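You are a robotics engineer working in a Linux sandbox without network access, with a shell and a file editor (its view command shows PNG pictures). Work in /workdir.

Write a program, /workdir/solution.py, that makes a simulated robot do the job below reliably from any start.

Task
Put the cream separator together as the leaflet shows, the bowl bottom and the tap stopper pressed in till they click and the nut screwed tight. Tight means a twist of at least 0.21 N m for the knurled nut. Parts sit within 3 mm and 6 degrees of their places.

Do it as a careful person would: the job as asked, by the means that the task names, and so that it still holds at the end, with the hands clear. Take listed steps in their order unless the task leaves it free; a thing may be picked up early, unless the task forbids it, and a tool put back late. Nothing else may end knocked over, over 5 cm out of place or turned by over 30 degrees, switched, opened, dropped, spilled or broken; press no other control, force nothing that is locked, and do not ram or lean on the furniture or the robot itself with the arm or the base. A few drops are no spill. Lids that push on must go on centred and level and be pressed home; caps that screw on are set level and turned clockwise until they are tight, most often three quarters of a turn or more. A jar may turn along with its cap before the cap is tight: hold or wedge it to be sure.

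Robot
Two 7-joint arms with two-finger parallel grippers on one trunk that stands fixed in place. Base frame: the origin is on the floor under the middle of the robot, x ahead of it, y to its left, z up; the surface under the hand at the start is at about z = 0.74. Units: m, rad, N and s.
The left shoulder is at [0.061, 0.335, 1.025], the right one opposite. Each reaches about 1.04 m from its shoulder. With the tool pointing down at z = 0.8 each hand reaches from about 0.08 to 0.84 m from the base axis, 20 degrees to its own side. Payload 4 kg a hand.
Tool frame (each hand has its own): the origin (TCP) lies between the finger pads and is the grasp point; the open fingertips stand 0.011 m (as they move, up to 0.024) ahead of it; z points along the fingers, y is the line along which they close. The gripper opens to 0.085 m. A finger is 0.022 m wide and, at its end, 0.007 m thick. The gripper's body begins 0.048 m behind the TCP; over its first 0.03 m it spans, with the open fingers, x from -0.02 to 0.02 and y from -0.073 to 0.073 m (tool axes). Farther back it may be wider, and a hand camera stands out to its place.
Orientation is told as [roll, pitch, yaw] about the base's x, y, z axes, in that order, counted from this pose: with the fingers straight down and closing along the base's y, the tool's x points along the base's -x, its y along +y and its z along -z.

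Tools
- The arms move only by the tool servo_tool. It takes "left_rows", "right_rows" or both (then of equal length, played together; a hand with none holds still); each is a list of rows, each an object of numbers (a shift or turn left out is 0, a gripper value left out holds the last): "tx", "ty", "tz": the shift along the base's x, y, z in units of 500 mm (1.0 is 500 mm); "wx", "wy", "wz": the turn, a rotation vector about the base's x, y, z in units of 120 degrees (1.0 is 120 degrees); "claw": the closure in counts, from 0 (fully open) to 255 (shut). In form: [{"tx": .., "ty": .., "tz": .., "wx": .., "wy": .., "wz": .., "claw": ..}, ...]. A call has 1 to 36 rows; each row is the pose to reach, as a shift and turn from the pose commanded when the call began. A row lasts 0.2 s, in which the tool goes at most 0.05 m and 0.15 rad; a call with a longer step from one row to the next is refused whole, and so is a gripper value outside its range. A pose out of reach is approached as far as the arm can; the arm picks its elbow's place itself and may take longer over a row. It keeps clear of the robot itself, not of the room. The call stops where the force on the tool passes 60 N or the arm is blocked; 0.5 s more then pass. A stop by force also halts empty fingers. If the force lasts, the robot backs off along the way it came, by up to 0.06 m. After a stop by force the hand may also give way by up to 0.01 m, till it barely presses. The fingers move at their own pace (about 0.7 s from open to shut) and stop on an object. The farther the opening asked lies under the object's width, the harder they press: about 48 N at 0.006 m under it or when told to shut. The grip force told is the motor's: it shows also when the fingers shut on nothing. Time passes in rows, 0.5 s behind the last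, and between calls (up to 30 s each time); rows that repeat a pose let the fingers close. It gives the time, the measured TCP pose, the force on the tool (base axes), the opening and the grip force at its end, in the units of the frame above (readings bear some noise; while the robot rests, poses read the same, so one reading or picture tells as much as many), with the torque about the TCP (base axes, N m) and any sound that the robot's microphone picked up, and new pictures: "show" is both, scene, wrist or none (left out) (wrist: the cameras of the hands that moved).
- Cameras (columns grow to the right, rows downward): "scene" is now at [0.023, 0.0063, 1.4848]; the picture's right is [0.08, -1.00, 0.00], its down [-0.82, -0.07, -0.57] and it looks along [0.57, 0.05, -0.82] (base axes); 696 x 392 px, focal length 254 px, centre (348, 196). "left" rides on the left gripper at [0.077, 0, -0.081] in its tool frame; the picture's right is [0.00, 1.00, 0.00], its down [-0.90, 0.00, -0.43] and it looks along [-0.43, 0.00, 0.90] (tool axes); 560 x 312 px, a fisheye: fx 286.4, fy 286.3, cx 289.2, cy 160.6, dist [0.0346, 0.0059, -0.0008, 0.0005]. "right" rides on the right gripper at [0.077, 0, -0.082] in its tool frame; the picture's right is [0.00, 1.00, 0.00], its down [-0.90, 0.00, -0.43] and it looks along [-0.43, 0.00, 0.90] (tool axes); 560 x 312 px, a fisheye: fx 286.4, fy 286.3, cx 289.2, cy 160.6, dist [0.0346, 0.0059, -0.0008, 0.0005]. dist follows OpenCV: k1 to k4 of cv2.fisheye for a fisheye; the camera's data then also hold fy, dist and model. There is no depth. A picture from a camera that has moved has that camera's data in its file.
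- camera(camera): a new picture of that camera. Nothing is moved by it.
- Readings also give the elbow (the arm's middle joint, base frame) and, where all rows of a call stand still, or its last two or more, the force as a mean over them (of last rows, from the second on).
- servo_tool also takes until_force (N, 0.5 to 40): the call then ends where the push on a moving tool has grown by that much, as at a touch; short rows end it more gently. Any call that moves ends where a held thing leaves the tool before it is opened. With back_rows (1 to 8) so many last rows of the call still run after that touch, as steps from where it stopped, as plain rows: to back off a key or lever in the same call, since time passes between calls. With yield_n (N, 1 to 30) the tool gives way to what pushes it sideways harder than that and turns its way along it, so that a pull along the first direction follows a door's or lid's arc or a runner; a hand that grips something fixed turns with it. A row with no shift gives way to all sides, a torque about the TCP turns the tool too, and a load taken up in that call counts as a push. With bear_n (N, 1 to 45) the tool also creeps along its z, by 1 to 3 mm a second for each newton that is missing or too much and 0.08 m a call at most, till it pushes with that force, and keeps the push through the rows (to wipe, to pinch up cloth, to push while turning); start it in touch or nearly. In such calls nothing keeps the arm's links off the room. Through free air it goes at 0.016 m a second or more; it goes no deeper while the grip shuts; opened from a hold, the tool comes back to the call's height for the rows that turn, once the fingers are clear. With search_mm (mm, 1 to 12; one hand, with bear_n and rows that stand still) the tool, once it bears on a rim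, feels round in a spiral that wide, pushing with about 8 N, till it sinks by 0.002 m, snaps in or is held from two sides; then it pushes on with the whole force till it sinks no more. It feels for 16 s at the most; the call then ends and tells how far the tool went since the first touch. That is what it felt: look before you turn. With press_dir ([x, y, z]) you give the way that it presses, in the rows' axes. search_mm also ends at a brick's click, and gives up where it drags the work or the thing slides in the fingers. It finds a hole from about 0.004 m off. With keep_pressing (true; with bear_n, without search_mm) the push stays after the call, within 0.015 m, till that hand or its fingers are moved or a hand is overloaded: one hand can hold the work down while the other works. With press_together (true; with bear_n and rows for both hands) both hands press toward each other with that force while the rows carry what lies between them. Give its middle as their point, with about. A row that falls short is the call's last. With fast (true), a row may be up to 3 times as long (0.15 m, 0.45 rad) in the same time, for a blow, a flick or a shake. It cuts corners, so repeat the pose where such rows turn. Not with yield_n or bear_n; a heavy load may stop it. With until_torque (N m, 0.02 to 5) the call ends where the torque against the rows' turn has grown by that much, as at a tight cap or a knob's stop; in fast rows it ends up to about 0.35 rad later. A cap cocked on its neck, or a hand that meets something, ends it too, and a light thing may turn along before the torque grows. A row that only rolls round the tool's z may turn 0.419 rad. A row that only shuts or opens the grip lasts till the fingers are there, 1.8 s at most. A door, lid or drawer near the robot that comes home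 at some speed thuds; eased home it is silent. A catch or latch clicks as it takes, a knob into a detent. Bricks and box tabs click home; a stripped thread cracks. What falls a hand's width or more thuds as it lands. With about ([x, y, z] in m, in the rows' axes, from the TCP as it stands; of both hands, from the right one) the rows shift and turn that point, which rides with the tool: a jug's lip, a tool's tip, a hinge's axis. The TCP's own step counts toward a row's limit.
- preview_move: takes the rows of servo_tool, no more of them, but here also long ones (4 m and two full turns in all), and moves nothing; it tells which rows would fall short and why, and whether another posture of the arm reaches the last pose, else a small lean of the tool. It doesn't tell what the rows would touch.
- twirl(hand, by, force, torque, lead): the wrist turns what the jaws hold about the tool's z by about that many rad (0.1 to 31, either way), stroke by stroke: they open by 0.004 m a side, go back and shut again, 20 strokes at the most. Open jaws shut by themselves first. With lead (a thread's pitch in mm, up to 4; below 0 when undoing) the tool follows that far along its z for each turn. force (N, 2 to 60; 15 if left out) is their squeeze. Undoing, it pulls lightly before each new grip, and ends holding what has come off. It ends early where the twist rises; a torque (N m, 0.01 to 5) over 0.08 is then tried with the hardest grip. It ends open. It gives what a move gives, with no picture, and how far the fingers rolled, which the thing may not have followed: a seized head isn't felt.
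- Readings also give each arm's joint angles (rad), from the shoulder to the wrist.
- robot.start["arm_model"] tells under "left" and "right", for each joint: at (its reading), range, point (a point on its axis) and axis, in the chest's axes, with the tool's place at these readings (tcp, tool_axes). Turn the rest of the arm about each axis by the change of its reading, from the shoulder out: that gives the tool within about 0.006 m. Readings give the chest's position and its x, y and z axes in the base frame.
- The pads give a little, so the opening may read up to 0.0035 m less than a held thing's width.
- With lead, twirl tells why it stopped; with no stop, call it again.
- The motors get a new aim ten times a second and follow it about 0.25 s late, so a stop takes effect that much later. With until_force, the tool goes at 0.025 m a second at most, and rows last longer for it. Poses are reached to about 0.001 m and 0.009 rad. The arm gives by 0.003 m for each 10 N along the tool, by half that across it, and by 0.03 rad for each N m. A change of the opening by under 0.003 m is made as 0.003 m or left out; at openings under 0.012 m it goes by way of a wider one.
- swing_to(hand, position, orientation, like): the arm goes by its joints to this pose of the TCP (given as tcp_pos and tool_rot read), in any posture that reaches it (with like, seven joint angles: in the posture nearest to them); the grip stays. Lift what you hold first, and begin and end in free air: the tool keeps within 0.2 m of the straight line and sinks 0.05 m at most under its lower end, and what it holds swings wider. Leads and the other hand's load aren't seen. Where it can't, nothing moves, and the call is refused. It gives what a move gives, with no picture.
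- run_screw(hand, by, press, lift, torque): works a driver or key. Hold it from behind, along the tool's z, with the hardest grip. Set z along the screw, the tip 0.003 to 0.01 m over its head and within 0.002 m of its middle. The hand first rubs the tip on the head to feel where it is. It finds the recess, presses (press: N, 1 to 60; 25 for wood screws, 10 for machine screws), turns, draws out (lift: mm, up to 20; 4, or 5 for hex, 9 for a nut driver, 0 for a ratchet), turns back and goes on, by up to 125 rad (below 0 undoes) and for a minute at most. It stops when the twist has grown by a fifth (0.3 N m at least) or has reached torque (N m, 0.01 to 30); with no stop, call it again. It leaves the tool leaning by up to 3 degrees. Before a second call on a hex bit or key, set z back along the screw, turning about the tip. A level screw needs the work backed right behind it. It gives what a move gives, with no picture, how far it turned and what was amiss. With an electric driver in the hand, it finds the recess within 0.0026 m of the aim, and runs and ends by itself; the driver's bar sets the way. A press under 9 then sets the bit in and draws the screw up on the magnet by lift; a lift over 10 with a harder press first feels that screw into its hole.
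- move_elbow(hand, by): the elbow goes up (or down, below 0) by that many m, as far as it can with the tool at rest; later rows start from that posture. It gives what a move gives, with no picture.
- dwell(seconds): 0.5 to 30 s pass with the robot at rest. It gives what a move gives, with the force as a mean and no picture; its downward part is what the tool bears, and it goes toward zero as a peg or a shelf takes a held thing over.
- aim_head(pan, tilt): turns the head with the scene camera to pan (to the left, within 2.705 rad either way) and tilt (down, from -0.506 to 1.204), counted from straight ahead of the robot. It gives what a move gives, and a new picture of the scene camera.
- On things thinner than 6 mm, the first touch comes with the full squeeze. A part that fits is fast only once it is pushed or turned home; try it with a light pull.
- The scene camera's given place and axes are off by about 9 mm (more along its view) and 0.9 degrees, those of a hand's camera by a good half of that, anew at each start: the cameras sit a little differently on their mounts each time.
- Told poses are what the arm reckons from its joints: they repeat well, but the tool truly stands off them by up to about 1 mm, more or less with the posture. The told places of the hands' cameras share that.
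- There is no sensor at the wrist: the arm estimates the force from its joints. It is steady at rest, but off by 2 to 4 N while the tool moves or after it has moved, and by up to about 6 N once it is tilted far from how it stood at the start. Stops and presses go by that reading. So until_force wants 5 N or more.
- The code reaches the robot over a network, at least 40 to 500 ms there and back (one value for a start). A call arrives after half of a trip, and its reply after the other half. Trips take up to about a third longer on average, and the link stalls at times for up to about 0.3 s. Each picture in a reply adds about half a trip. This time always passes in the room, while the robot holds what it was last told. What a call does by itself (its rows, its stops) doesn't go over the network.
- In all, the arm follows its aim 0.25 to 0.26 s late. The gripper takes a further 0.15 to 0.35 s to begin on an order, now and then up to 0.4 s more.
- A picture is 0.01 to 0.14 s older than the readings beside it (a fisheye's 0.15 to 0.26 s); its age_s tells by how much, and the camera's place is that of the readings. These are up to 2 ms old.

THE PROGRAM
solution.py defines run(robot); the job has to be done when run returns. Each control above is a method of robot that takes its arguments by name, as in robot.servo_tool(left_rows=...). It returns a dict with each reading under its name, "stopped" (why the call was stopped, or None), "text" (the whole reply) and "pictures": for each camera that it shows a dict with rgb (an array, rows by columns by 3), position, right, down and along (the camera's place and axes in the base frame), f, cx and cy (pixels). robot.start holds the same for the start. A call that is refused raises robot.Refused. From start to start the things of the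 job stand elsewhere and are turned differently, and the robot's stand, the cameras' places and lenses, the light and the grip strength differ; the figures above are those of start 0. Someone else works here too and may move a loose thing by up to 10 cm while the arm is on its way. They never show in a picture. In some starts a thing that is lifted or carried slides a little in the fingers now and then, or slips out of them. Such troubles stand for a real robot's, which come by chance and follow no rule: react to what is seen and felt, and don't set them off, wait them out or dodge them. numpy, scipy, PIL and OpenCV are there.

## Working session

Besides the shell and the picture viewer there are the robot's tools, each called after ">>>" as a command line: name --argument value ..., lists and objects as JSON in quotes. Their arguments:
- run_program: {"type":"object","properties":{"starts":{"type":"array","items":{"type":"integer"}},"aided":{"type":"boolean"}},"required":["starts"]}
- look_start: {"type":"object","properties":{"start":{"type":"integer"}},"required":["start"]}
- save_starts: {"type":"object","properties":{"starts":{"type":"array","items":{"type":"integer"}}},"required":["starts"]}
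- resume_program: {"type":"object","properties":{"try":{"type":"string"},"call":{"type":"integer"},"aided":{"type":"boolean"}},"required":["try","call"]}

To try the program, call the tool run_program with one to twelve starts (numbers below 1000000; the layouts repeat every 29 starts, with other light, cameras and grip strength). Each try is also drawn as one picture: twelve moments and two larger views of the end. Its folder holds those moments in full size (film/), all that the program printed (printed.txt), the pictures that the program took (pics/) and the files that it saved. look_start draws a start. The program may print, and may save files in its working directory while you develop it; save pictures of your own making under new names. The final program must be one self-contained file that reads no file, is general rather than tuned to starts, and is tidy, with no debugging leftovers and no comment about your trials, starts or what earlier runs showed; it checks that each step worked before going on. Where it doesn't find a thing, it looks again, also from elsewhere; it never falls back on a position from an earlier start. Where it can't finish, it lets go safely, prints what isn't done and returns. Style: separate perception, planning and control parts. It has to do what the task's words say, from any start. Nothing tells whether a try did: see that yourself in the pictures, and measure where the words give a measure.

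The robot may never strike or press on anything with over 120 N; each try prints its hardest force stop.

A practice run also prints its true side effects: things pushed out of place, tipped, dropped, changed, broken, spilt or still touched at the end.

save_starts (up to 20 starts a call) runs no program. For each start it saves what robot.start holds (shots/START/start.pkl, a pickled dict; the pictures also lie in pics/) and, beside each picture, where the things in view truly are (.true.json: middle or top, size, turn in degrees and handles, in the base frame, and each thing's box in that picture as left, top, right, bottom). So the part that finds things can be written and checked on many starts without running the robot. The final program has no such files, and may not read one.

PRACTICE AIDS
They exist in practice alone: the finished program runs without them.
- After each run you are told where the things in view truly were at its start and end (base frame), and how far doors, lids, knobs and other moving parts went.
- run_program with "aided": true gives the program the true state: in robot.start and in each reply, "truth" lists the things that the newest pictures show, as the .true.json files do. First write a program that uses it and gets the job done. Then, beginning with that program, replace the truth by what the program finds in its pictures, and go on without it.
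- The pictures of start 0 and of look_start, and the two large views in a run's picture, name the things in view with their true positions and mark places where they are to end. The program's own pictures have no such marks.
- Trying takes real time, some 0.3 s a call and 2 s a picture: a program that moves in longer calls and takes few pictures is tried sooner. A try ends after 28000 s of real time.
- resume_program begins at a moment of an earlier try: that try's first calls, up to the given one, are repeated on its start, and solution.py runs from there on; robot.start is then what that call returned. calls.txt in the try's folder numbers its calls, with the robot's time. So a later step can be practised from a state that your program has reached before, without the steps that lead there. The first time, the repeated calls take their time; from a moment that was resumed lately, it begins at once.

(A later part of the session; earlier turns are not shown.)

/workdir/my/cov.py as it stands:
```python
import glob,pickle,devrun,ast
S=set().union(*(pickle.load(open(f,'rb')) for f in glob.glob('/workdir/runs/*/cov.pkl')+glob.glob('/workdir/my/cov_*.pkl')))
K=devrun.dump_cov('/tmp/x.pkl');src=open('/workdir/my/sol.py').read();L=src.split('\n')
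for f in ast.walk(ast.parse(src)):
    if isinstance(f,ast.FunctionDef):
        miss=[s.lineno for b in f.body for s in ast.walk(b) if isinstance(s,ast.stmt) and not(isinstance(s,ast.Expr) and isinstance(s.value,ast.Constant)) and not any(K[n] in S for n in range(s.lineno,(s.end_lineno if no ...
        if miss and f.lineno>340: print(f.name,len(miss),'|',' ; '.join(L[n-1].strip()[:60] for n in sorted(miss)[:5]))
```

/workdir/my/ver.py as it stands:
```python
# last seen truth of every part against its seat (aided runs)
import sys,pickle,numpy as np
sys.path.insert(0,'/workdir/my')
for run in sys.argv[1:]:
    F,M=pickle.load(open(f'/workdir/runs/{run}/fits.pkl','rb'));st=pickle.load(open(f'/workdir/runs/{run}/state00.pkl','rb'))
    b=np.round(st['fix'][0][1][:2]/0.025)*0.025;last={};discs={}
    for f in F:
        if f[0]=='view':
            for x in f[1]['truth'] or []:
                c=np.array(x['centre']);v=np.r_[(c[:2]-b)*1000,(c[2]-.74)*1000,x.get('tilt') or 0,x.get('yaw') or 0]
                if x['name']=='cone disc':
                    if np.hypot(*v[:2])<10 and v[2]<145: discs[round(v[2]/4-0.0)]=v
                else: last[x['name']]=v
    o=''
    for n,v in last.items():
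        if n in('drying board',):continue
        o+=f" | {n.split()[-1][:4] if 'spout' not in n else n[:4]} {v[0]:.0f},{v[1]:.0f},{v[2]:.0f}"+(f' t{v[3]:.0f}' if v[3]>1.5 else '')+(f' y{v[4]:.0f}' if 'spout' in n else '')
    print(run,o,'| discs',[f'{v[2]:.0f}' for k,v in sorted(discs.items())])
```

>>> run_program --starts '[3037,3038,3039,3040,3041,3042,3043,3044,3045,3046,3047,3048]' --aided true

```text
start 3037: the program ran to its end; ended at 1433 s after 707 calls; force stops 0; side effects: none; picture: runs/046_start3037/film.png
truly, at the start (base frame, m): rubber ring middle [0.621, -0.435, 0.762], turned -90.0 degrees; milk distributor middle [0.543, -0.571, 0.765], turned -140.0 degrees; cone disc middle [0.445, -0.255, 0.77], turned -90.0 degrees; cone disc middle [0.445, -0.345, 0.77], turned -90.0 degrees; cone disc middle [0.445, -0.435, 0.77], turned -90.0 degrees; cone disc middle [0.533, -0.255, 0.77], turned -90.0 degrees; cone disc middle [0.533, -0.345, 0.77], turned -90.0 degrees; cone disc middle [0.533, -0.435, 0.77], turned -90.0 degrees; necked disc middle [0.621, -0.345, 0.776], turned -90.0 degrees; bowl hood middle [0.627, -0.221, 0.781], turned 102.0 degrees; skim milk spout middle [0.791, 0.088, 0.774], turned -5.0 degrees; cream spout middle [0.495, -0.029, 0.758], turned 45.0 degrees; float chamber middle [0.504, 0.341, 0.76], turned 158.0 degrees; milk tank middle [0.827, 0.322, 0.786], turned 159.0 degrees; milk float middle [0.72, -0.07, 0.752], turned -24.0 degrees; bowl bottom middle [0.739, -0.241, 0.767], turned -172.0 degrees
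truly, at the end (base frame, m): skim milk spout middle [0.625, -0.016, 0.865], turned -90.0 degrees; cream spout middle [0.604, -0.043, 0.91], turned -90.0 degrees; float chamber middle [0.625, -0.049, 0.941], turned 180.0 degrees; milk tank middle [0.625, -0.05, 1.0], turned 127.0 degrees; tap stopper middle [0.625, -0.05, 1.017], turned -120.0 degrees; drying board middle [0.577, -0.345, 0.76], turned -90.0 degrees
Step 13: the skim milk spout does not sit right.
The separator is assembled.

start 3038: the program ran to its end; ended at 1224 s after 642 calls; force stops 0; side effects: none; picture: runs/046_start3038/film.png
truly, at the start (base frame, m): rubber ring middle [0.521, -0.335, 0.762], turned -90.0 degrees; milk distributor middle [0.675, 0.047, 0.765], turned 174.0 degrees; cone disc middle [0.345, -0.155, 0.77], turned -90.0 degrees; cone disc middle [0.345, -0.245, 0.77], turned -90.0 degrees; cone disc middle [0.345, -0.335, 0.77], turned -90.0 degrees; cone disc middle [0.433, -0.155, 0.77], turned -90.0 degrees; cone disc middle [0.433, -0.245, 0.77], turned -90.0 degrees; cone disc middle [0.433, -0.335, 0.77], turned -90.0 degrees; necked disc middle [0.521, -0.245, 0.776], turned -90.0 degrees; bowl hood middle [0.622, -0.209, 0.781], turned -85.0 degrees; skim milk spout middle [0.684, 0.22, 0.774], turned 134.0 degrees; cream spout middle [0.37, 0.191, 0.758], turned -109.0 degrees; float chamber middle [0.411, 0.538, 0.76], turned 85.0 degrees; milk tank middle [0.596, 0.436, 0.786], turned 0.0 degrees; milk float middle [0.678, -0.05, 0.752], turned -150.0 degrees; bowl bottom middle [0.625, -0.411, 0.767], turned 91.0 degrees
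truly, at the end (base frame, m): skim milk spout middle [0.526, 0.085, 0.865], turned -91.0 degrees; cream spout middle [0.505, 0.058, 0.91], turned -90.0 degrees; float chamber middle [0.526, 0.051, 0.941], turned 11.0 degrees; milk tank middle [0.525, 0.051, 1.0], turned -53.0 degrees; tap stopper middle [0.525, 0.051, 1.017], turned -101.0 degrees
The separator is assembled.

start 3039: the program ran to its end; ended at 1496 s after 645 calls; force stops 0; side effects: none; picture: runs/046_start3039/film.png
truly, at the start (base frame, m): rubber ring middle [0.609, -0.365, 0.762], turned -90.0 degrees; milk distributor middle [0.774, -0.081, 0.765], turned -27.0 degrees; cone disc middle [0.432, -0.186, 0.77], turned -90.0 degrees; cone disc middle [0.433, -0.276, 0.77], turned -90.0 degrees; cone disc middle [0.433, -0.366, 0.77], turned -90.0 degrees; cone disc middle [0.52, -0.185, 0.77], turned -90.0 degrees; cone disc middle [0.521, -0.275, 0.77], turned -90.0 degrees; cone disc middle [0.521, -0.365, 0.77], turned -90.0 degrees; necked disc middle [0.609, -0.275, 0.776], turned -90.0 degrees; bowl hood middle [0.765, -0.247, 0.776], turned -127.0 degrees; skim milk spout middle [0.815, 0.198, 0.774], turned -172.0 degrees; cream spout middle [0.532, 0.236, 0.758], turned -171.0 degrees; float chamber middle [0.573, 0.5, 0.76], turned 97.0 degrees; milk tank middle [0.78, 0.412, 0.786], turned -91.0 degrees; milk float middle [0.749, 0.065, 0.752], turned -83.0 degrees; bowl bottom middle [0.577, -0.131, 0.767], turned 152.0 degrees
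truly, at the end (base frame, m): skim milk spout middle [0.626, 0.085, 0.865], turned -90.0 degrees; cream spout middle [0.605, 0.057, 0.91], turned -90.0 degrees; float chamber middle [0.626, 0.05, 0.941], turned 58.0 degrees; milk tank middle [0.626, 0.05, 1.0], turned -125.0 degrees; tap stopper middle [0.626, 0.05, 1.017], turned 172.0 degrees
The separator is assembled.

start 3040: the program ran to its end; ended at 1382 s after 766 calls; force stops 0; side effects: none; picture: runs/046_start3040/film.png
truly, at the start (base frame, m): rubber ring middle [0.671, -0.285, 0.762], turned -90.0 degrees; milk distributor middle [0.507, 0.005, 0.765], turned 157.0 degrees; cone disc middle [0.495, -0.105, 0.77], turned -90.0 degrees; cone disc middle [0.495, -0.195, 0.77], turned -90.0 degrees; cone disc middle [0.495, -0.285, 0.77], turned -90.0 degrees; cone disc middle [0.583, -0.105, 0.77], turned -90.0 degrees; cone disc middle [0.583, -0.195, 0.77], turned -90.0 degrees; cone disc middle [0.583, -0.285, 0.77], turned -90.0 degrees; necked disc middle [0.671, -0.195, 0.776], turned -90.0 degrees; bowl hood middle [0.741, -0.416, 0.771], turned -91.0 degrees; skim milk spout middle [0.858, 0.097, 0.774], turned 99.0 degrees; cream spout middle [0.473, 0.247, 0.758], turned 4.0 degrees; float chamber middle [0.543, 0.45, 0.76], turned 135.0 degrees; milk tank middle [0.911, 0.478, 0.786], turned 123.0 degrees; milk float middle [0.502, 0.111, 0.752], turned 141.0 degrees; bowl bottom middle [0.475, -0.356, 0.762], turned 163.0 degrees
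truly, at the end (base frame, m): skim milk spout middle [0.674, 0.135, 0.865], turned -89.0 degrees; cream spout middle [0.654, 0.107, 0.91], turned -90.0 degrees; float chamber middle [0.675, 0.101, 0.941], turned 125.0 degrees; milk tank middle [0.675, 0.1, 1.0], turned 61.0 degrees; tap stopper middle [0.675, 0.1, 1.017], turned -110.0 degrees
Step 11: the bowl hood slipped out of the fingers.
Step 17: the milk tank slipped out of the fingers.
The separator is assembled.

start 3041: the program ran to its end; ended at 1550 s after 743 calls; force stops 0; side effects: none; picture: runs/046_start3041/film.png
truly, at the start (base frame, m): rubber ring middle [0.618, -0.275, 0.762], turned -88.0 degrees; milk distributor middle [0.713, -0.062, 0.775], turned -171.0 degrees; cone disc middle [0.436, -0.101, 0.77], turned -88.0 degrees; cone disc middle [0.439, -0.191, 0.77], turned -88.0 degrees; cone disc middle [0.442, -0.281, 0.77], turned -88.0 degrees; cone disc middle [0.524, -0.098, 0.77], turned -88.0 degrees; cone disc middle [0.527, -0.188, 0.77], turned -88.0 degrees; cone disc middle [0.53, -0.278, 0.77], turned -88.0 degrees; necked disc middle [0.615, -0.185, 0.776], turned -88.0 degrees; bowl hood middle [0.703, -0.183, 0.781], turned -88.0 degrees; skim milk spout middle [0.806, 0.242, 0.774], turned -149.0 degrees; cream spout middle [0.486, 0.28, 0.758], turned 26.0 degrees; float chamber middle [0.528, 0.473, 0.76], turned -24.0 degrees; milk tank middle [0.718, 0.468, 0.786], turned -83.0 degrees; milk float middle [0.786, 0.065, 0.752], turned 129.0 degrees; bowl bottom middle [0.477, -0.405, 0.762], turned -149.0 degrees
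truly, at the end (base frame, m): skim milk spout middle [0.626, 0.134, 0.865], turned -91.0 degrees; cream spout middle [0.604, 0.107, 0.91], turned -90.0 degrees; float chamber middle [0.626, 0.099, 0.941], turned -69.0 degrees; milk tank middle [0.626, 0.1, 1.0], turned -108.0 degrees; tap stopper middle [0.626, 0.1, 1.017], turned -112.0 degrees
Step 1: the bowl bottom slipped out of the fingers.
Step 3: the milk distributor slipped out of the fingers.
Step 13: the fingers did not close on the skim milk spout.
Step 14: the cream spout slipped out of the fingers.
The separator is assembled.

start 3042: the program ran to its end; ended at 1297 s after 636 calls; force stops 0; side effects: none; picture: runs/046_start3042/film.png
truly, at the start (base frame, m): rubber ring middle [0.62, -0.408, 0.762], turned -85.0 degrees; milk distributor middle [0.804, -0.074, 0.765], turned 1.0 degrees; cone disc middle [0.429, -0.244, 0.77], turned -85.0 degrees; cone disc middle [0.437, -0.334, 0.77], turned -85.0 degrees; cone disc middle [0.445, -0.423, 0.77], turned -85.0 degrees; cone disc middle [0.517, -0.236, 0.77], turned -85.0 degrees; cone disc middle [0.525, -0.326, 0.77], turned -85.0 degrees; cone disc middle [0.533, -0.416, 0.77], turned -85.0 degrees; necked disc middle [0.612, -0.318, 0.776], turned -85.0 degrees; bowl hood middle [0.7, -0.31, 0.781], turned -85.0 degrees; skim milk spout middle [0.747, 0.165, 0.774], turned -172.0 degrees; cream spout middle [0.435, 0.201, 0.758], turned -101.0 degrees; float chamber middle [0.501, 0.422, 0.76], turned -107.0 degrees; milk tank middle [0.829, 0.398, 0.786], turned 130.0 degrees; milk float middle [0.745, 0.037, 0.752], turned 0.0 degrees; bowl bottom middle [0.552, -0.14, 0.762], turned -137.0 degrees
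truly, at the end (base frame, m): skim milk spout middle [0.625, 0.035, 0.865], turned -90.0 degrees; cream spout middle [0.604, 0.007, 0.91], turned -90.0 degrees; float chamber middle [0.626, 0.0, 0.941], turned -122.0 degrees; milk tank middle [0.626, 0.0, 1.0], turned 82.0 degrees; tap stopper middle [0.626, 0.0, 1.017], turned -66.0 degrees; drying board middle [0.569, -0.322, 0.76], turned -85.0 degrees
The separator is assembled.

start 3043: the program ran to its end; ended at 1486 s after 678 calls; force stops 0; side effects: none; picture: runs/046_start3043/film.png
truly, at the start (base frame, m): rubber ring middle [0.514, -0.351, 0.762], turned -91.0 degrees; milk distributor middle [0.526, -0.079, 0.765], turned -73.0 degrees; cone disc middle [0.342, -0.167, 0.77], turned -91.0 degrees; cone disc middle [0.34, -0.257, 0.77], turned -91.0 degrees; cone disc middle [0.338, -0.347, 0.77], turned -91.0 degrees; cone disc middle [0.43, -0.169, 0.77], turned -91.0 degrees; cone disc middle [0.428, -0.259, 0.77], turned -91.0 degrees; cone disc middle [0.426, -0.349, 0.77], turned -91.0 degrees; necked disc middle [0.516, -0.261, 0.776], turned -91.0 degrees; bowl hood middle [0.669, -0.265, 0.777], turned 151.0 degrees; skim milk spout middle [0.756, 0.2, 0.774], turned -166.0 degrees; cream spout middle [0.369, 0.196, 0.758], turned -53.0 degrees; float chamber middle [0.368, 0.407, 0.76], turned 116.0 degrees; milk tank middle [0.603, 0.433, 0.786], turned 106.0 degrees; milk float middle [0.351, 0.046, 0.752], turned 111.0 degrees; bowl bottom middle [0.633, -0.091, 0.761], turned -74.0 degrees
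truly, at the end (base frame, m): skim milk spout middle [0.524, 0.084, 0.865], turned -90.0 degrees; cream spout middle [0.504, 0.058, 0.91], turned -90.0 degrees; float chamber middle [0.525, 0.051, 0.941], turned 101.0 degrees; milk tank middle [0.525, 0.051, 1.0], turned 66.0 degrees; tap stopper middle [0.525, 0.051, 1.017], turned 65.0 degrees
Step 12: the knurled nut is not where it was.
The separator is assembled.

start 3044: the program ran to its end; ended at 1725 s after 836 calls; force stops 0; side effects: none; picture: runs/046_start3044/film.png
truly, at the start (base frame, m): rubber ring middle [0.569, -0.346, 0.762], turned -100.0 degrees; milk distributor middle [0.658, -0.011, 0.774], turned 163.0 degrees; cone disc middle [0.427, -0.139, 0.77], turned -100.0 degrees; cone disc middle [0.412, -0.227, 0.77], turned -100.0 degrees; cone disc middle [0.396, -0.316, 0.77], turned -100.0 degrees; cone disc middle [0.514, -0.154, 0.77], turned -100.0 degrees; cone disc middle [0.498, -0.242, 0.77], turned -100.0 degrees; cone disc middle [0.483, -0.331, 0.77], turned -100.0 degrees; necked disc middle [0.585, -0.258, 0.776], turned -100.0 degrees; bowl hood middle [0.718, -0.377, 0.777], turned -11.0 degrees; skim milk spout middle [0.793, 0.158, 0.774], turned 140.0 degrees; cream spout middle [0.46, 0.24, 0.758], turned -148.0 degrees; float chamber middle [0.436, 0.45, 0.76], turned -78.0 degrees; milk tank middle [0.731, 0.409, 0.786], turned -123.0 degrees; milk float middle [0.441, 0.076, 0.752], turned 45.0 degrees; bowl bottom middle [0.699, -0.17, 0.767], turned -8.0 degrees
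truly, at the end (base frame, m): skim milk spout middle [0.575, 0.085, 0.865], turned -88.0 degrees; cream spout middle [0.555, 0.057, 0.91], turned -88.0 degrees; float chamber middle [0.576, 0.05, 0.941], turned -110.0 degrees; milk tank middle [0.575, 0.05, 1.0], turned -152.0 degrees; tap stopper middle [0.575, 0.05, 1.017], turned -84.0 degrees
Step 13: the skim milk spout slipped out of the fingers.
Step 13: the skim milk spout slipped out of the fingers.
Step 13: the skim milk spout caught on its way down.
Step 13: the skim milk spout caught on its way down.
Step 15: the float chamber slipped out of the fingers.
The separator is assembled.

start 3045: the program ran to its end; ended at 1486 s after 651 calls; force stops 0; side effects: none; picture: runs/046_start3045/film.png
truly, at the start (base frame, m): rubber ring middle [0.552, -0.4, 0.762], turned -91.0 degrees; milk distributor middle [0.695, 0.097, 0.765], turned -69.0 degrees; cone disc middle [0.38, -0.216, 0.77], turned -91.0 degrees; cone disc middle [0.378, -0.306, 0.77], turned -91.0 degrees; cone disc middle [0.376, -0.396, 0.77], turned -91.0 degrees; cone disc middle [0.468, -0.218, 0.77], turned -91.0 degrees; cone disc middle [0.466, -0.308, 0.77], turned -91.0 degrees; cone disc middle [0.464, -0.398, 0.77], turned -91.0 degrees; necked disc middle [0.554, -0.31, 0.776], turned -91.0 degrees; bowl hood middle [0.706, -0.307, 0.777], turned 7.0 degrees; skim milk spout middle [0.847, 0.098, 0.774], turned 170.0 degrees; cream spout middle [0.486, 0.167, 0.758], turned 177.0 degrees; float chamber middle [0.43, 0.329, 0.76], turned 94.0 degrees; milk tank middle [0.66, 0.465, 0.786], turned 3.0 degrees; milk float middle [0.719, -0.131, 0.752], turned -86.0 degrees; bowl bottom middle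 [0.412, -0.06, 0.762], turned -150.0 degrees
truly, at the end (base frame, m): skim milk spout middle [0.577, 0.034, 0.865], turned -91.0 degrees; cream spout middle [0.555, 0.007, 0.91], turned -91.0 degrees; float chamber middle [0.576, 0.0, 0.941], turned 108.0 degrees; milk tank middle [0.575, 0.0, 1.0], turned -53.0 degrees; tap stopper middle [0.575, 0.0, 1.017], turned -89.0 degrees; drying board middle [0.511, -0.309, 0.76], turned -91.0 degrees
Step 15: the float chamber slipped out of the fingers.
Step 15: the float chamber is not where it was.
The separator is assembled.

start 3046: the program ran to its end; ended at 1358 s after 667 calls; force stops 0; side effects: none; picture: runs/046_start3046/film.png
truly, at the start (base frame, m): rubber ring middle [0.721, -0.487, 0.762], turned -90.0 degrees; milk distributor middle [0.836, -0.083, 0.765], turned 3.0 degrees; cone disc middle [0.545, -0.307, 0.77], turned -90.0 degrees; cone disc middle [0.545, -0.397, 0.77], turned -90.0 degrees; cone disc middle [0.545, -0.487, 0.77], turned -90.0 degrees; cone disc middle [0.633, -0.307, 0.77], turned -90.0 degrees; cone disc middle [0.633, -0.397, 0.77], turned -90.0 degrees; cone disc middle [0.633, -0.487, 0.77], turned -90.0 degrees; necked disc middle [0.721, -0.397, 0.776], turned -90.0 degrees; bowl hood middle [0.791, -0.201, 0.771], turned -142.0 degrees; skim milk spout middle [0.726, 0.115, 0.774], turned -178.0 degrees; cream spout middle [0.507, 0.155, 0.758], turned 50.0 degrees; float chamber middle [0.529, 0.347, 0.76], turned -100.0 degrees; milk tank middle [0.767, 0.345, 0.786], turned 153.0 degrees; milk float middle [0.647, -0.204, 0.752], turned 173.0 degrees; bowl bottom middle [0.498, -0.07, 0.762], turned 180.0 degrees
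truly, at the end (base frame, m): skim milk spout middle [0.675, -0.015, 0.865], turned -90.0 degrees; cream spout middle [0.654, -0.043, 0.91], turned -90.0 degrees; float chamber middle [0.676, -0.049, 0.941], turned -80.0 degrees; milk tank middle [0.676, -0.05, 1.0], turned 128.0 degrees; tap stopper middle [0.676, -0.05, 1.017], turned -160.0 degrees
Step 3: the milk distributor is not where it was.
The separator is assembled.

start 3047: the program ran to its end; ended at 1250 s after 636 calls; force stops 0; side effects: none; picture: runs/046_start3047/film.png
truly, at the start (base frame, m): rubber ring middle [0.521, -0.285, 0.762], turned -90.0 degrees; milk distributor middle [0.646, -0.025, 0.765], turned 91.0 degrees; cone disc middle [0.345, -0.105, 0.77], turned -90.0 degrees; cone disc middle [0.345, -0.195, 0.77], turned -90.0 degrees; cone disc middle [0.345, -0.285, 0.77], turned -90.0 degrees; cone disc middle [0.433, -0.105, 0.77], turned -90.0 degrees; cone disc middle [0.433, -0.195, 0.77], turned -90.0 degrees; cone disc middle [0.433, -0.285, 0.77], turned -90.0 degrees; necked disc middle [0.521, -0.195, 0.776], turned -90.0 degrees; bowl hood middle [0.618, -0.4, 0.771], turned 124.0 degrees; skim milk spout middle [0.654, 0.242, 0.774], turned 150.0 degrees; cream spout middle [0.378, 0.228, 0.758], turned 101.0 degrees; float chamber middle [0.349, 0.412, 0.76], turned 19.0 degrees; milk tank middle [0.557, 0.51, 0.786], turned -10.0 degrees; milk float middle [0.647, 0.074, 0.752], turned -43.0 degrees; bowl bottom middle [0.527, -0.056, 0.766], turned 90.0 degrees
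truly, at the end (base frame, m): skim milk spout middle [0.526, 0.135, 0.865], turned -91.0 degrees; cream spout middle [0.504, 0.107, 0.91], turned -90.0 degrees; float chamber middle [0.525, 0.1, 0.941], turned -9.0 degrees; milk tank middle [0.525, 0.101, 1.0], turned -63.0 degrees; tap stopper middle [0.525, 0.101, 1.017], turned -98.0 degrees
The separator is assembled.

start 3048: the program ran to its end; ended at 1245 s after 654 calls; force stops 0; side effects: none; picture: runs/046_start3048/film.png
truly, at the start (base frame, m): rubber ring middle [0.671, -0.385, 0.762], turned -90.0 degrees; milk distributor middle [0.889, -0.034, 0.765], turned 171.0 degrees; cone disc middle [0.495, -0.205, 0.77], turned -90.0 degrees; cone disc middle [0.495, -0.295, 0.77], turned -90.0 degrees; cone disc middle [0.495, -0.385, 0.77], turned -90.0 degrees; cone disc middle [0.583, -0.205, 0.77], turned -90.0 degrees; cone disc middle [0.583, -0.295, 0.77], turned -90.0 degrees; cone disc middle [0.583, -0.385, 0.77], turned -90.0 degrees; necked disc middle [0.671, -0.295, 0.776], turned -90.0 degrees; bowl hood middle [0.814, -0.45, 0.776], turned 109.0 degrees; skim milk spout middle [0.878, 0.105, 0.774], turned -160.0 degrees; cream spout middle [0.557, 0.163, 0.758], turned 87.0 degrees; float chamber middle [0.52, 0.434, 0.76], turned 22.0 degrees; milk tank middle [0.758, 0.403, 0.786], turned 151.0 degrees; milk float middle [0.48, -0.106, 0.752], turned 166.0 degrees; bowl bottom middle [0.609, -0.124, 0.762], turned -99.0 degrees
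truly, at the end (base frame, m): skim milk spout middle [0.676, 0.034, 0.865], turned -89.0 degrees; cream spout middle [0.656, 0.008, 0.91], turned -90.0 degrees; float chamber middle [0.676, 0.0, 0.941], turned 10.0 degrees; milk tank middle [0.675, -0.001, 1.0], turned 115.0 degrees; tap stopper middle [0.675, -0.001, 1.017], turned 170.0 degrees
The separator is assembled.
```

```bash
cd /workdir/my; python3 ver.py $(ls ../runs | grep '^046_') | cut -c9-230; python3 cov.py; python3 lg.py 046_start3037 12 13 | cut -c1-700; python3 lg.py 046_start3044 12 15 | cut -c1-1200;  python3 lg.py 046_start3041 12 14 | cut -c1-700; python3 lg.py 046_start3045 14 15 | cut -c1-700
```

```text
t3037  | ring 0,0,105 | dist 0,-1,131 | disc 0,-1,149 | hood 0,-1,138 | skim 0,34,125 y-90 | crea -21,7,170 y-90 | cham 0,1,201 | tank 0,0,260 | floa 0,0,204 | bott 0,0,137 | nut 0,0,175 | discs ['119', '123', '127', '131'
t3038  | ring 0,0,105 | dist 0,0,131 | disc 0,0,149 | hood 0,-1,138 | skim 1,35,125 y-91 | crea -20,8,170 y-90 | cham 1,1,201 | tank 0,1,260 | floa -1,1,204 | bott 0,0,137 | discs ['119', '123', '127', '131', '135', '139']
t3039  | ring 0,-1,105 | dist -1,0,131 | disc -1,0,149 | hood 0,1,138 | skim 1,35,125 y-90 | crea -20,7,170 y-90 | cham 1,0,201 | tank 1,0,260 | floa 1,0,204 | bott 0,0,137 | nut 0,0,175 | discs ['119', '123', '127', '131'
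t3040  | ring 0,0,105 | dist 0,0,131 | disc 0,0,149 | hood 0,-1,138 | skim -1,35,125 y-89 | crea -21,7,170 y-90 | cham 0,1,201 | tank 0,0,260 | floa 0,-1,204 | bott 0,0,137 | nut 0,0,175 | discs ['119', '123', '127', '131'
t3041  | ring -1,0,105 | dist 0,0,131 | disc 0,0,149 | hood 0,0,138 | skim 1,34,125 y-91 | crea -21,7,170 y-90 | cham 1,-1,201 | tank 1,0,260 | floa 0,0,204 | bott 0,0,137 | discs ['119', '123', '127', '131', '135', '139']
t3042  | ring 0,-1,105 | dist 0,1,131 | disc -1,1,149 | hood 0,0,138 | skim 0,35,125 y-90 | crea -21,7,170 y-90 | cham 1,0,201 | tank 1,0,260 | floa 0,0,204 | bott 0,0,137 | nut 0,0,175 | discs ['119', '123', '127', '131',
t3043  | ring -1,0,105 | dist 0,0,131 | disc 0,0,149 | hood 0,-1,138 | skim -1,34,125 y-90 | crea -21,8,170 y-90 | cham 0,1,201 | tank 0,1,260 | floa 0,1,204 | bott 0,0,137 | discs ['119', '123', '127', '131', '135', '139'
t3044  | ring -0,-1,105 | dist -0,0,131 | disc -0,0,149 | hood -0,1,138 | skim -0,35,125 y-88 | crea -20,7,170 y-88 | cham 1,0,201 | tank -0,0,260 | floa -1,0,204 | bott -0,0,137 | discs ['119', '123', '127', '131', '135',
t3045  | ring -0,0,105 | dist -0,0,131 | disc -0,0,149 | hood -0,0,138 | skim 2,34,125 y-91 | crea -20,7,170 y-91 | cham 1,0,201 | tank -0,0,260 | floa -0,1,204 | bott -0,0,137 | discs ['119', '123', '127', '131', '135', '
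t3046  | ring 0,-1,105 | dist 0,0,131 | disc 1,1,149 | hood 0,0,138 | skim 0,35,125 y-90 | crea -21,7,170 y-90 | cham 1,1,201 | tank 1,0,260 | floa 0,0,204 | bott 0,0,137 | discs ['119', '123', '127', '131', '135', '139']
t3047  | ring 0,0,105 | dist 0,0,131 | disc 0,0,149 | hood 0,0,138 | skim 1,35,125 y-91 | crea -21,7,170 y-90 | cham 0,0,201 | tank 0,1,260 | floa 0,0,204 | bott 0,0,137 | discs ['119', '123', '127', '131', '135', '139']
t3048  | ring 0,0,105 | dist 0,0,131 | disc 0,0,149 | hood 0,0,138 | skim 1,34,125 y-89 | crea -19,8,170 y-90 | cham 1,0,201 | tank 0,-1,260 | floa 1,-1,204 | bott 0,0,137 | nut 0,0,175 | discs ['119', '123', '127', '131',
rod 3 | start, end = np.array(start, float), np.array(end, float) ; length = np.linalg.norm(end - start) ; return Lathe(colour, [(0, 0), (radius, 0), (radius, length),
fit_tipped 5 | fits = [fit_resting(thing, views, others)] ; for tilt, side in itertools.product((15, 30), range(0, 360,  ; start = thing.at(thing.pose.turned(turn(level(side * DEG) *  ; fits.append(fit_resting(fit(start, views, stiffness(6 * MM,  ; return max(fits, key=lambda found: found.score + 0.1 * (foun
fit_seated 2 | turned = with_pipe(best, views, others) ; best = judge(turned, views, others) if pipe_score(turned, vi
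wall_grips 2 | height = band[leans[0] > 90] ; return tuple(Grip(side * radius, height, 5, width, opening, 
skirt_grips 1 | return wall_grips(52.3, 3.5, (0, depth), 14, UPENDED, cost=1
settled 1 | return thing
run 7 | job = Job(robot) ; try: ; job.take_stock() ; while len(job.scene.mounted) < len(STEPS): ; job.step()
rays 6 | q = (np.asarray(pixels, float) - self.middle) / self.focal ; bent = np.linalg.norm(q, axis=-1, keepdims=True) + 1e-12 ; angle = bent ; for _ in range(6): ; angle = bent / self._bend(angle)
at_height 2 | eye, rays = self.camera.p, self.rays(pixels) ; return eye + rays * ((height - eye[2]) / np.minimum(rays[...
eased 1 | return self.within_reach(lifted)
holds 1 | return True
to_peg 14 | board = next(other for other in self.things if other.name == ; start, obstacles, drop, choices = upright_frame(thing), self ; pegs = [Pose(board.pose.place(np.multiply(place, MM))) for p ; for peg in [peg for peg in pegs if obstacles.room(thing.shap ; for spin, lean in itertools.product(TURNS[::2], DISC_HOLE.le
handiest 1 | return None, None
slides 11 | obstacles = self.obstacles(thing) ; snug = min(obstacles.room(thing.shape, thing.pose.raised(2 * ; worth = np.maximum(*(self.spots(hand, thing, region)[1] for  ; for way in map(level, np.arange(0, 360, 30) * DEG): ; for distance in range(10, max(SHOVES) + 1, 10):
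shove 12 | points, pads, choices = thing.pose.place(thing.shape.hull),  ; heights = np.arange(points[:, 2].min() + 2.5 * MM, points[:, ; for way, distance, cost in self.slides(thing, region): ; behind = thing.centre + ((points - thing.centre) @ way).min( ; for side, lean, height in itertools.product(range(0, 360, 30
route 7 | for distance, angle in [(0, 0), *itertools.product((0.025, 0 ; aside = [end, *glide(end, end.shifted(distance * level(angle ; path = aside + glide(aside[-1], kinematics.eased(aside[-1],  ; if kinematics.can_follow(path) and is_clear(path): ; return aside
swing_to 1 | return False
go 4 | self.park(arm) ; raise self.setback("no way has enough room", arm, goal) ; arm.move(arm.kinematics.eased(arm.aim, arm.aim.p[2] + STANDO ; raise self.setback("the arm was stopped on its way", arm, go
take_stock 2 | continue ; raise Impasse("the base is nowhere to be seen")
inspect 1 | raise Setback(f"the {thing.name} is out of the cameras' reac
places_to_search 6 | yield views, Ledges, scene.everywhere ; for angle in np.arange(45, 360, 90) * DEG: ; foot = scene.base.pose.p + 0.07 * level(angle) ; if views := self.peek(Thing(name, shape, Pose(foot)), 2, 0.1 ; yield views, OpenGround, near_cells(foot, 0.08)
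look_for 10 | faint = [] ; for _ in range(SEARCHES): ; for found in self.candidates(name, None): ; if found.score > SURE: ; return found
weed_out 4 | for thing in [thing for thing in self.scene.loose if thing.s ; if fit_resting(thing, self.inspect(thing, [], 2), self.scene ; self.scene.lose(thing) ; raise Setback(f"what seemed to be the {thing.name} is someth
take 9 | thing.pose = fit_tipped(thing, self.inspect(thing, views, le ; self.shove(thing) ; raise self.setback(f"no grip on the {thing.name} had room",  ; raise Setback(f"the {thing.name} lies otherwise than planned ; arm.move(back)
shove 13 | low = thing.pose.place(thing.shape.hull)[:, 2].min() < TABLE ; hand, way = self.planner.shove(thing, self.scene.table) if l ; if not hand: ; return ; arm, (over, first, *along, _) = self.arms[hand], way
leave_stuck 5 | arm, way = self.load.arm, self.load.plan.pick.way ; if sits(thing, self.seat, PARTS[thing.name].proud): ; self.rig.fastened = thing.name in CLICKING or thing.name ==  ; self.release(self.load.thing.pose, way) ; raise self.setback(f"the {thing.name} does not come loose", 
check_load 1 | self.check_grip()
let_go 3 | arm = self.load.arm ; arm.move(arm.aim.raised(TABLE - arm.aim.p[2]), step=0.01, un ; return self.release(self.load.thing.pose, UP)
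lower 1 | self.check_grip()
press_home 2 | raise Setback(f"the top of the {thing.name} is out of reach" ; arm.move(arm.aim.raised(-0.018), step=0.002)
turn_spout 3 | raise Setback(f"the pipe of the {spout.name} is out of reach ; arm.move(arm.aim.shifted(over.p - first.p), step=0.015) ; raise self.setback(f"the fingers met something at the {spout
shift_tank 3 | raise Setback(f"the knob of the {stopper.name} is out of rea ; arm.move(over, step=0.015) ; raise self.setback(f"the fingers met something at the {stopp
check_top 2 | scene.missing.append(scene.mounted.pop()) ; raise Setback(f"the {top.name} has been shifted")
true_up 3 | print(f"Truing the stack: {setback}.") ; amiss = True ; return False
next_part 2 | self.weed_out() ; scene.loose.append(self.look_for(name))
in_the_way 1 | return max(stacked, key=lambda other: other.pose.p[2])
deliver 1 | return self.scene.lose(self.let_go())
attempt 4 | self.take(thing) ; if not self.load: ; self.scene.lose(thing) ; raise Setback(f"the {name} is not fast")
count_as_mounted 2 | self.faults.append("The spouts and the tank could not be see ; self.faults.append(f"The {top.name} is fast, but could not b
step 1 | raise Impasse(f"the {self.seat.name} will not go into its pl
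finish 5 | with suppress(Setback): ; self.set_aside() ; self.put() ; self.let_go() ; arm.move(arm.kinematics.eased(arm.aim, arm.parking.p[2]), un
way_out 6 | for distance, angle in [(0, 0), *itertools.product((0.025, 0 ; aside = [end, *glide(end, end.shifted(distance * level(angle ; path = aside + glide(aside[-1], kinematics.eased(aside[-1],  ; if kinematics.can_follow(path) and is_clear(path): ; return aside
14 t27 l7 p[476.1 120.6 1096.6] F[-0.1 -0.6 -1.5] g85.3
14 t31 l7 p[475.6 120.4 1097.5] F[-0.7 0.9 -0.8] g85.3
14 t32 l7 p[475.2 120.3 1097.1] F[0.6 0.7 -1.2] g85.3
```

```bash
cd /workdir; ls; ls my | head -100; cat build.sh; wc -l src/*.py my/final.py; awk 'length>120' my/final.py | wc -l
```

```text
build.sh
my
pics
runs
shots
solution.py
src
start0
M.npy
__pycache__
a.png
b.png
b29.py
ba.pkl
ba.py
base0.py
bias.py
c.png
cam.py
col.pkl
cov.py
dbg.py
devrun.py
dv.py
ed.py
exp.py
fallback_028.py
final.py
fv.py
hd.py
l1
lg.py
lib0.py
lib1.py
mont.py
p2.py
prof
prof.py
refine.py
resume.txt
scenes
sm.py
sol.py
src_v1
src_v2
src_v3
src_v4
src_v5
src_v6
src_v7
src_v8
stable.pkl
survey_dev.py
t1.py
t10.py
t11.py
t12.py
t13.py
t14.py
t15.py
t16.py
t17.py
t18.log
t18.py
t19.py
t2.py
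t20.py
t21.py
t22.py
t23.py
t24.py
t25.py
t26.py
t27.py
t28.py
t29.py
t3.py
t30.py
t31.py
t32.py
t33.py
t34.py
t35.py
t36.py
t37.py
t38.log
t38.py
t39.py
t4.py
t40.py
t41.py
t42.py
t43.log
t43.py
t43b.log
t44.py
t45.py
t46.py
t47.py
t48.py
t5.py
t6.log
t6.py
t7.py
t8.py
t9.log
t9.py
tomo.py
#!/bin/sh
cd /workdir; cat src/*.py > my/sol.py; grep -v '^ *print(f"  ' my/sol.py > my/final.py
   354 src/a_geometry.py
   114 src/b_shapes.py
   287 src/c_camera.py
   278 src/d_search.py
   213 src/d_tracking.py
   121 src/e_kinematics.py
   628 src/f_planning.py
   119 src/g_control.py
   673 src/h_job.py
  2779 my/final.py
  5566 total
0
```

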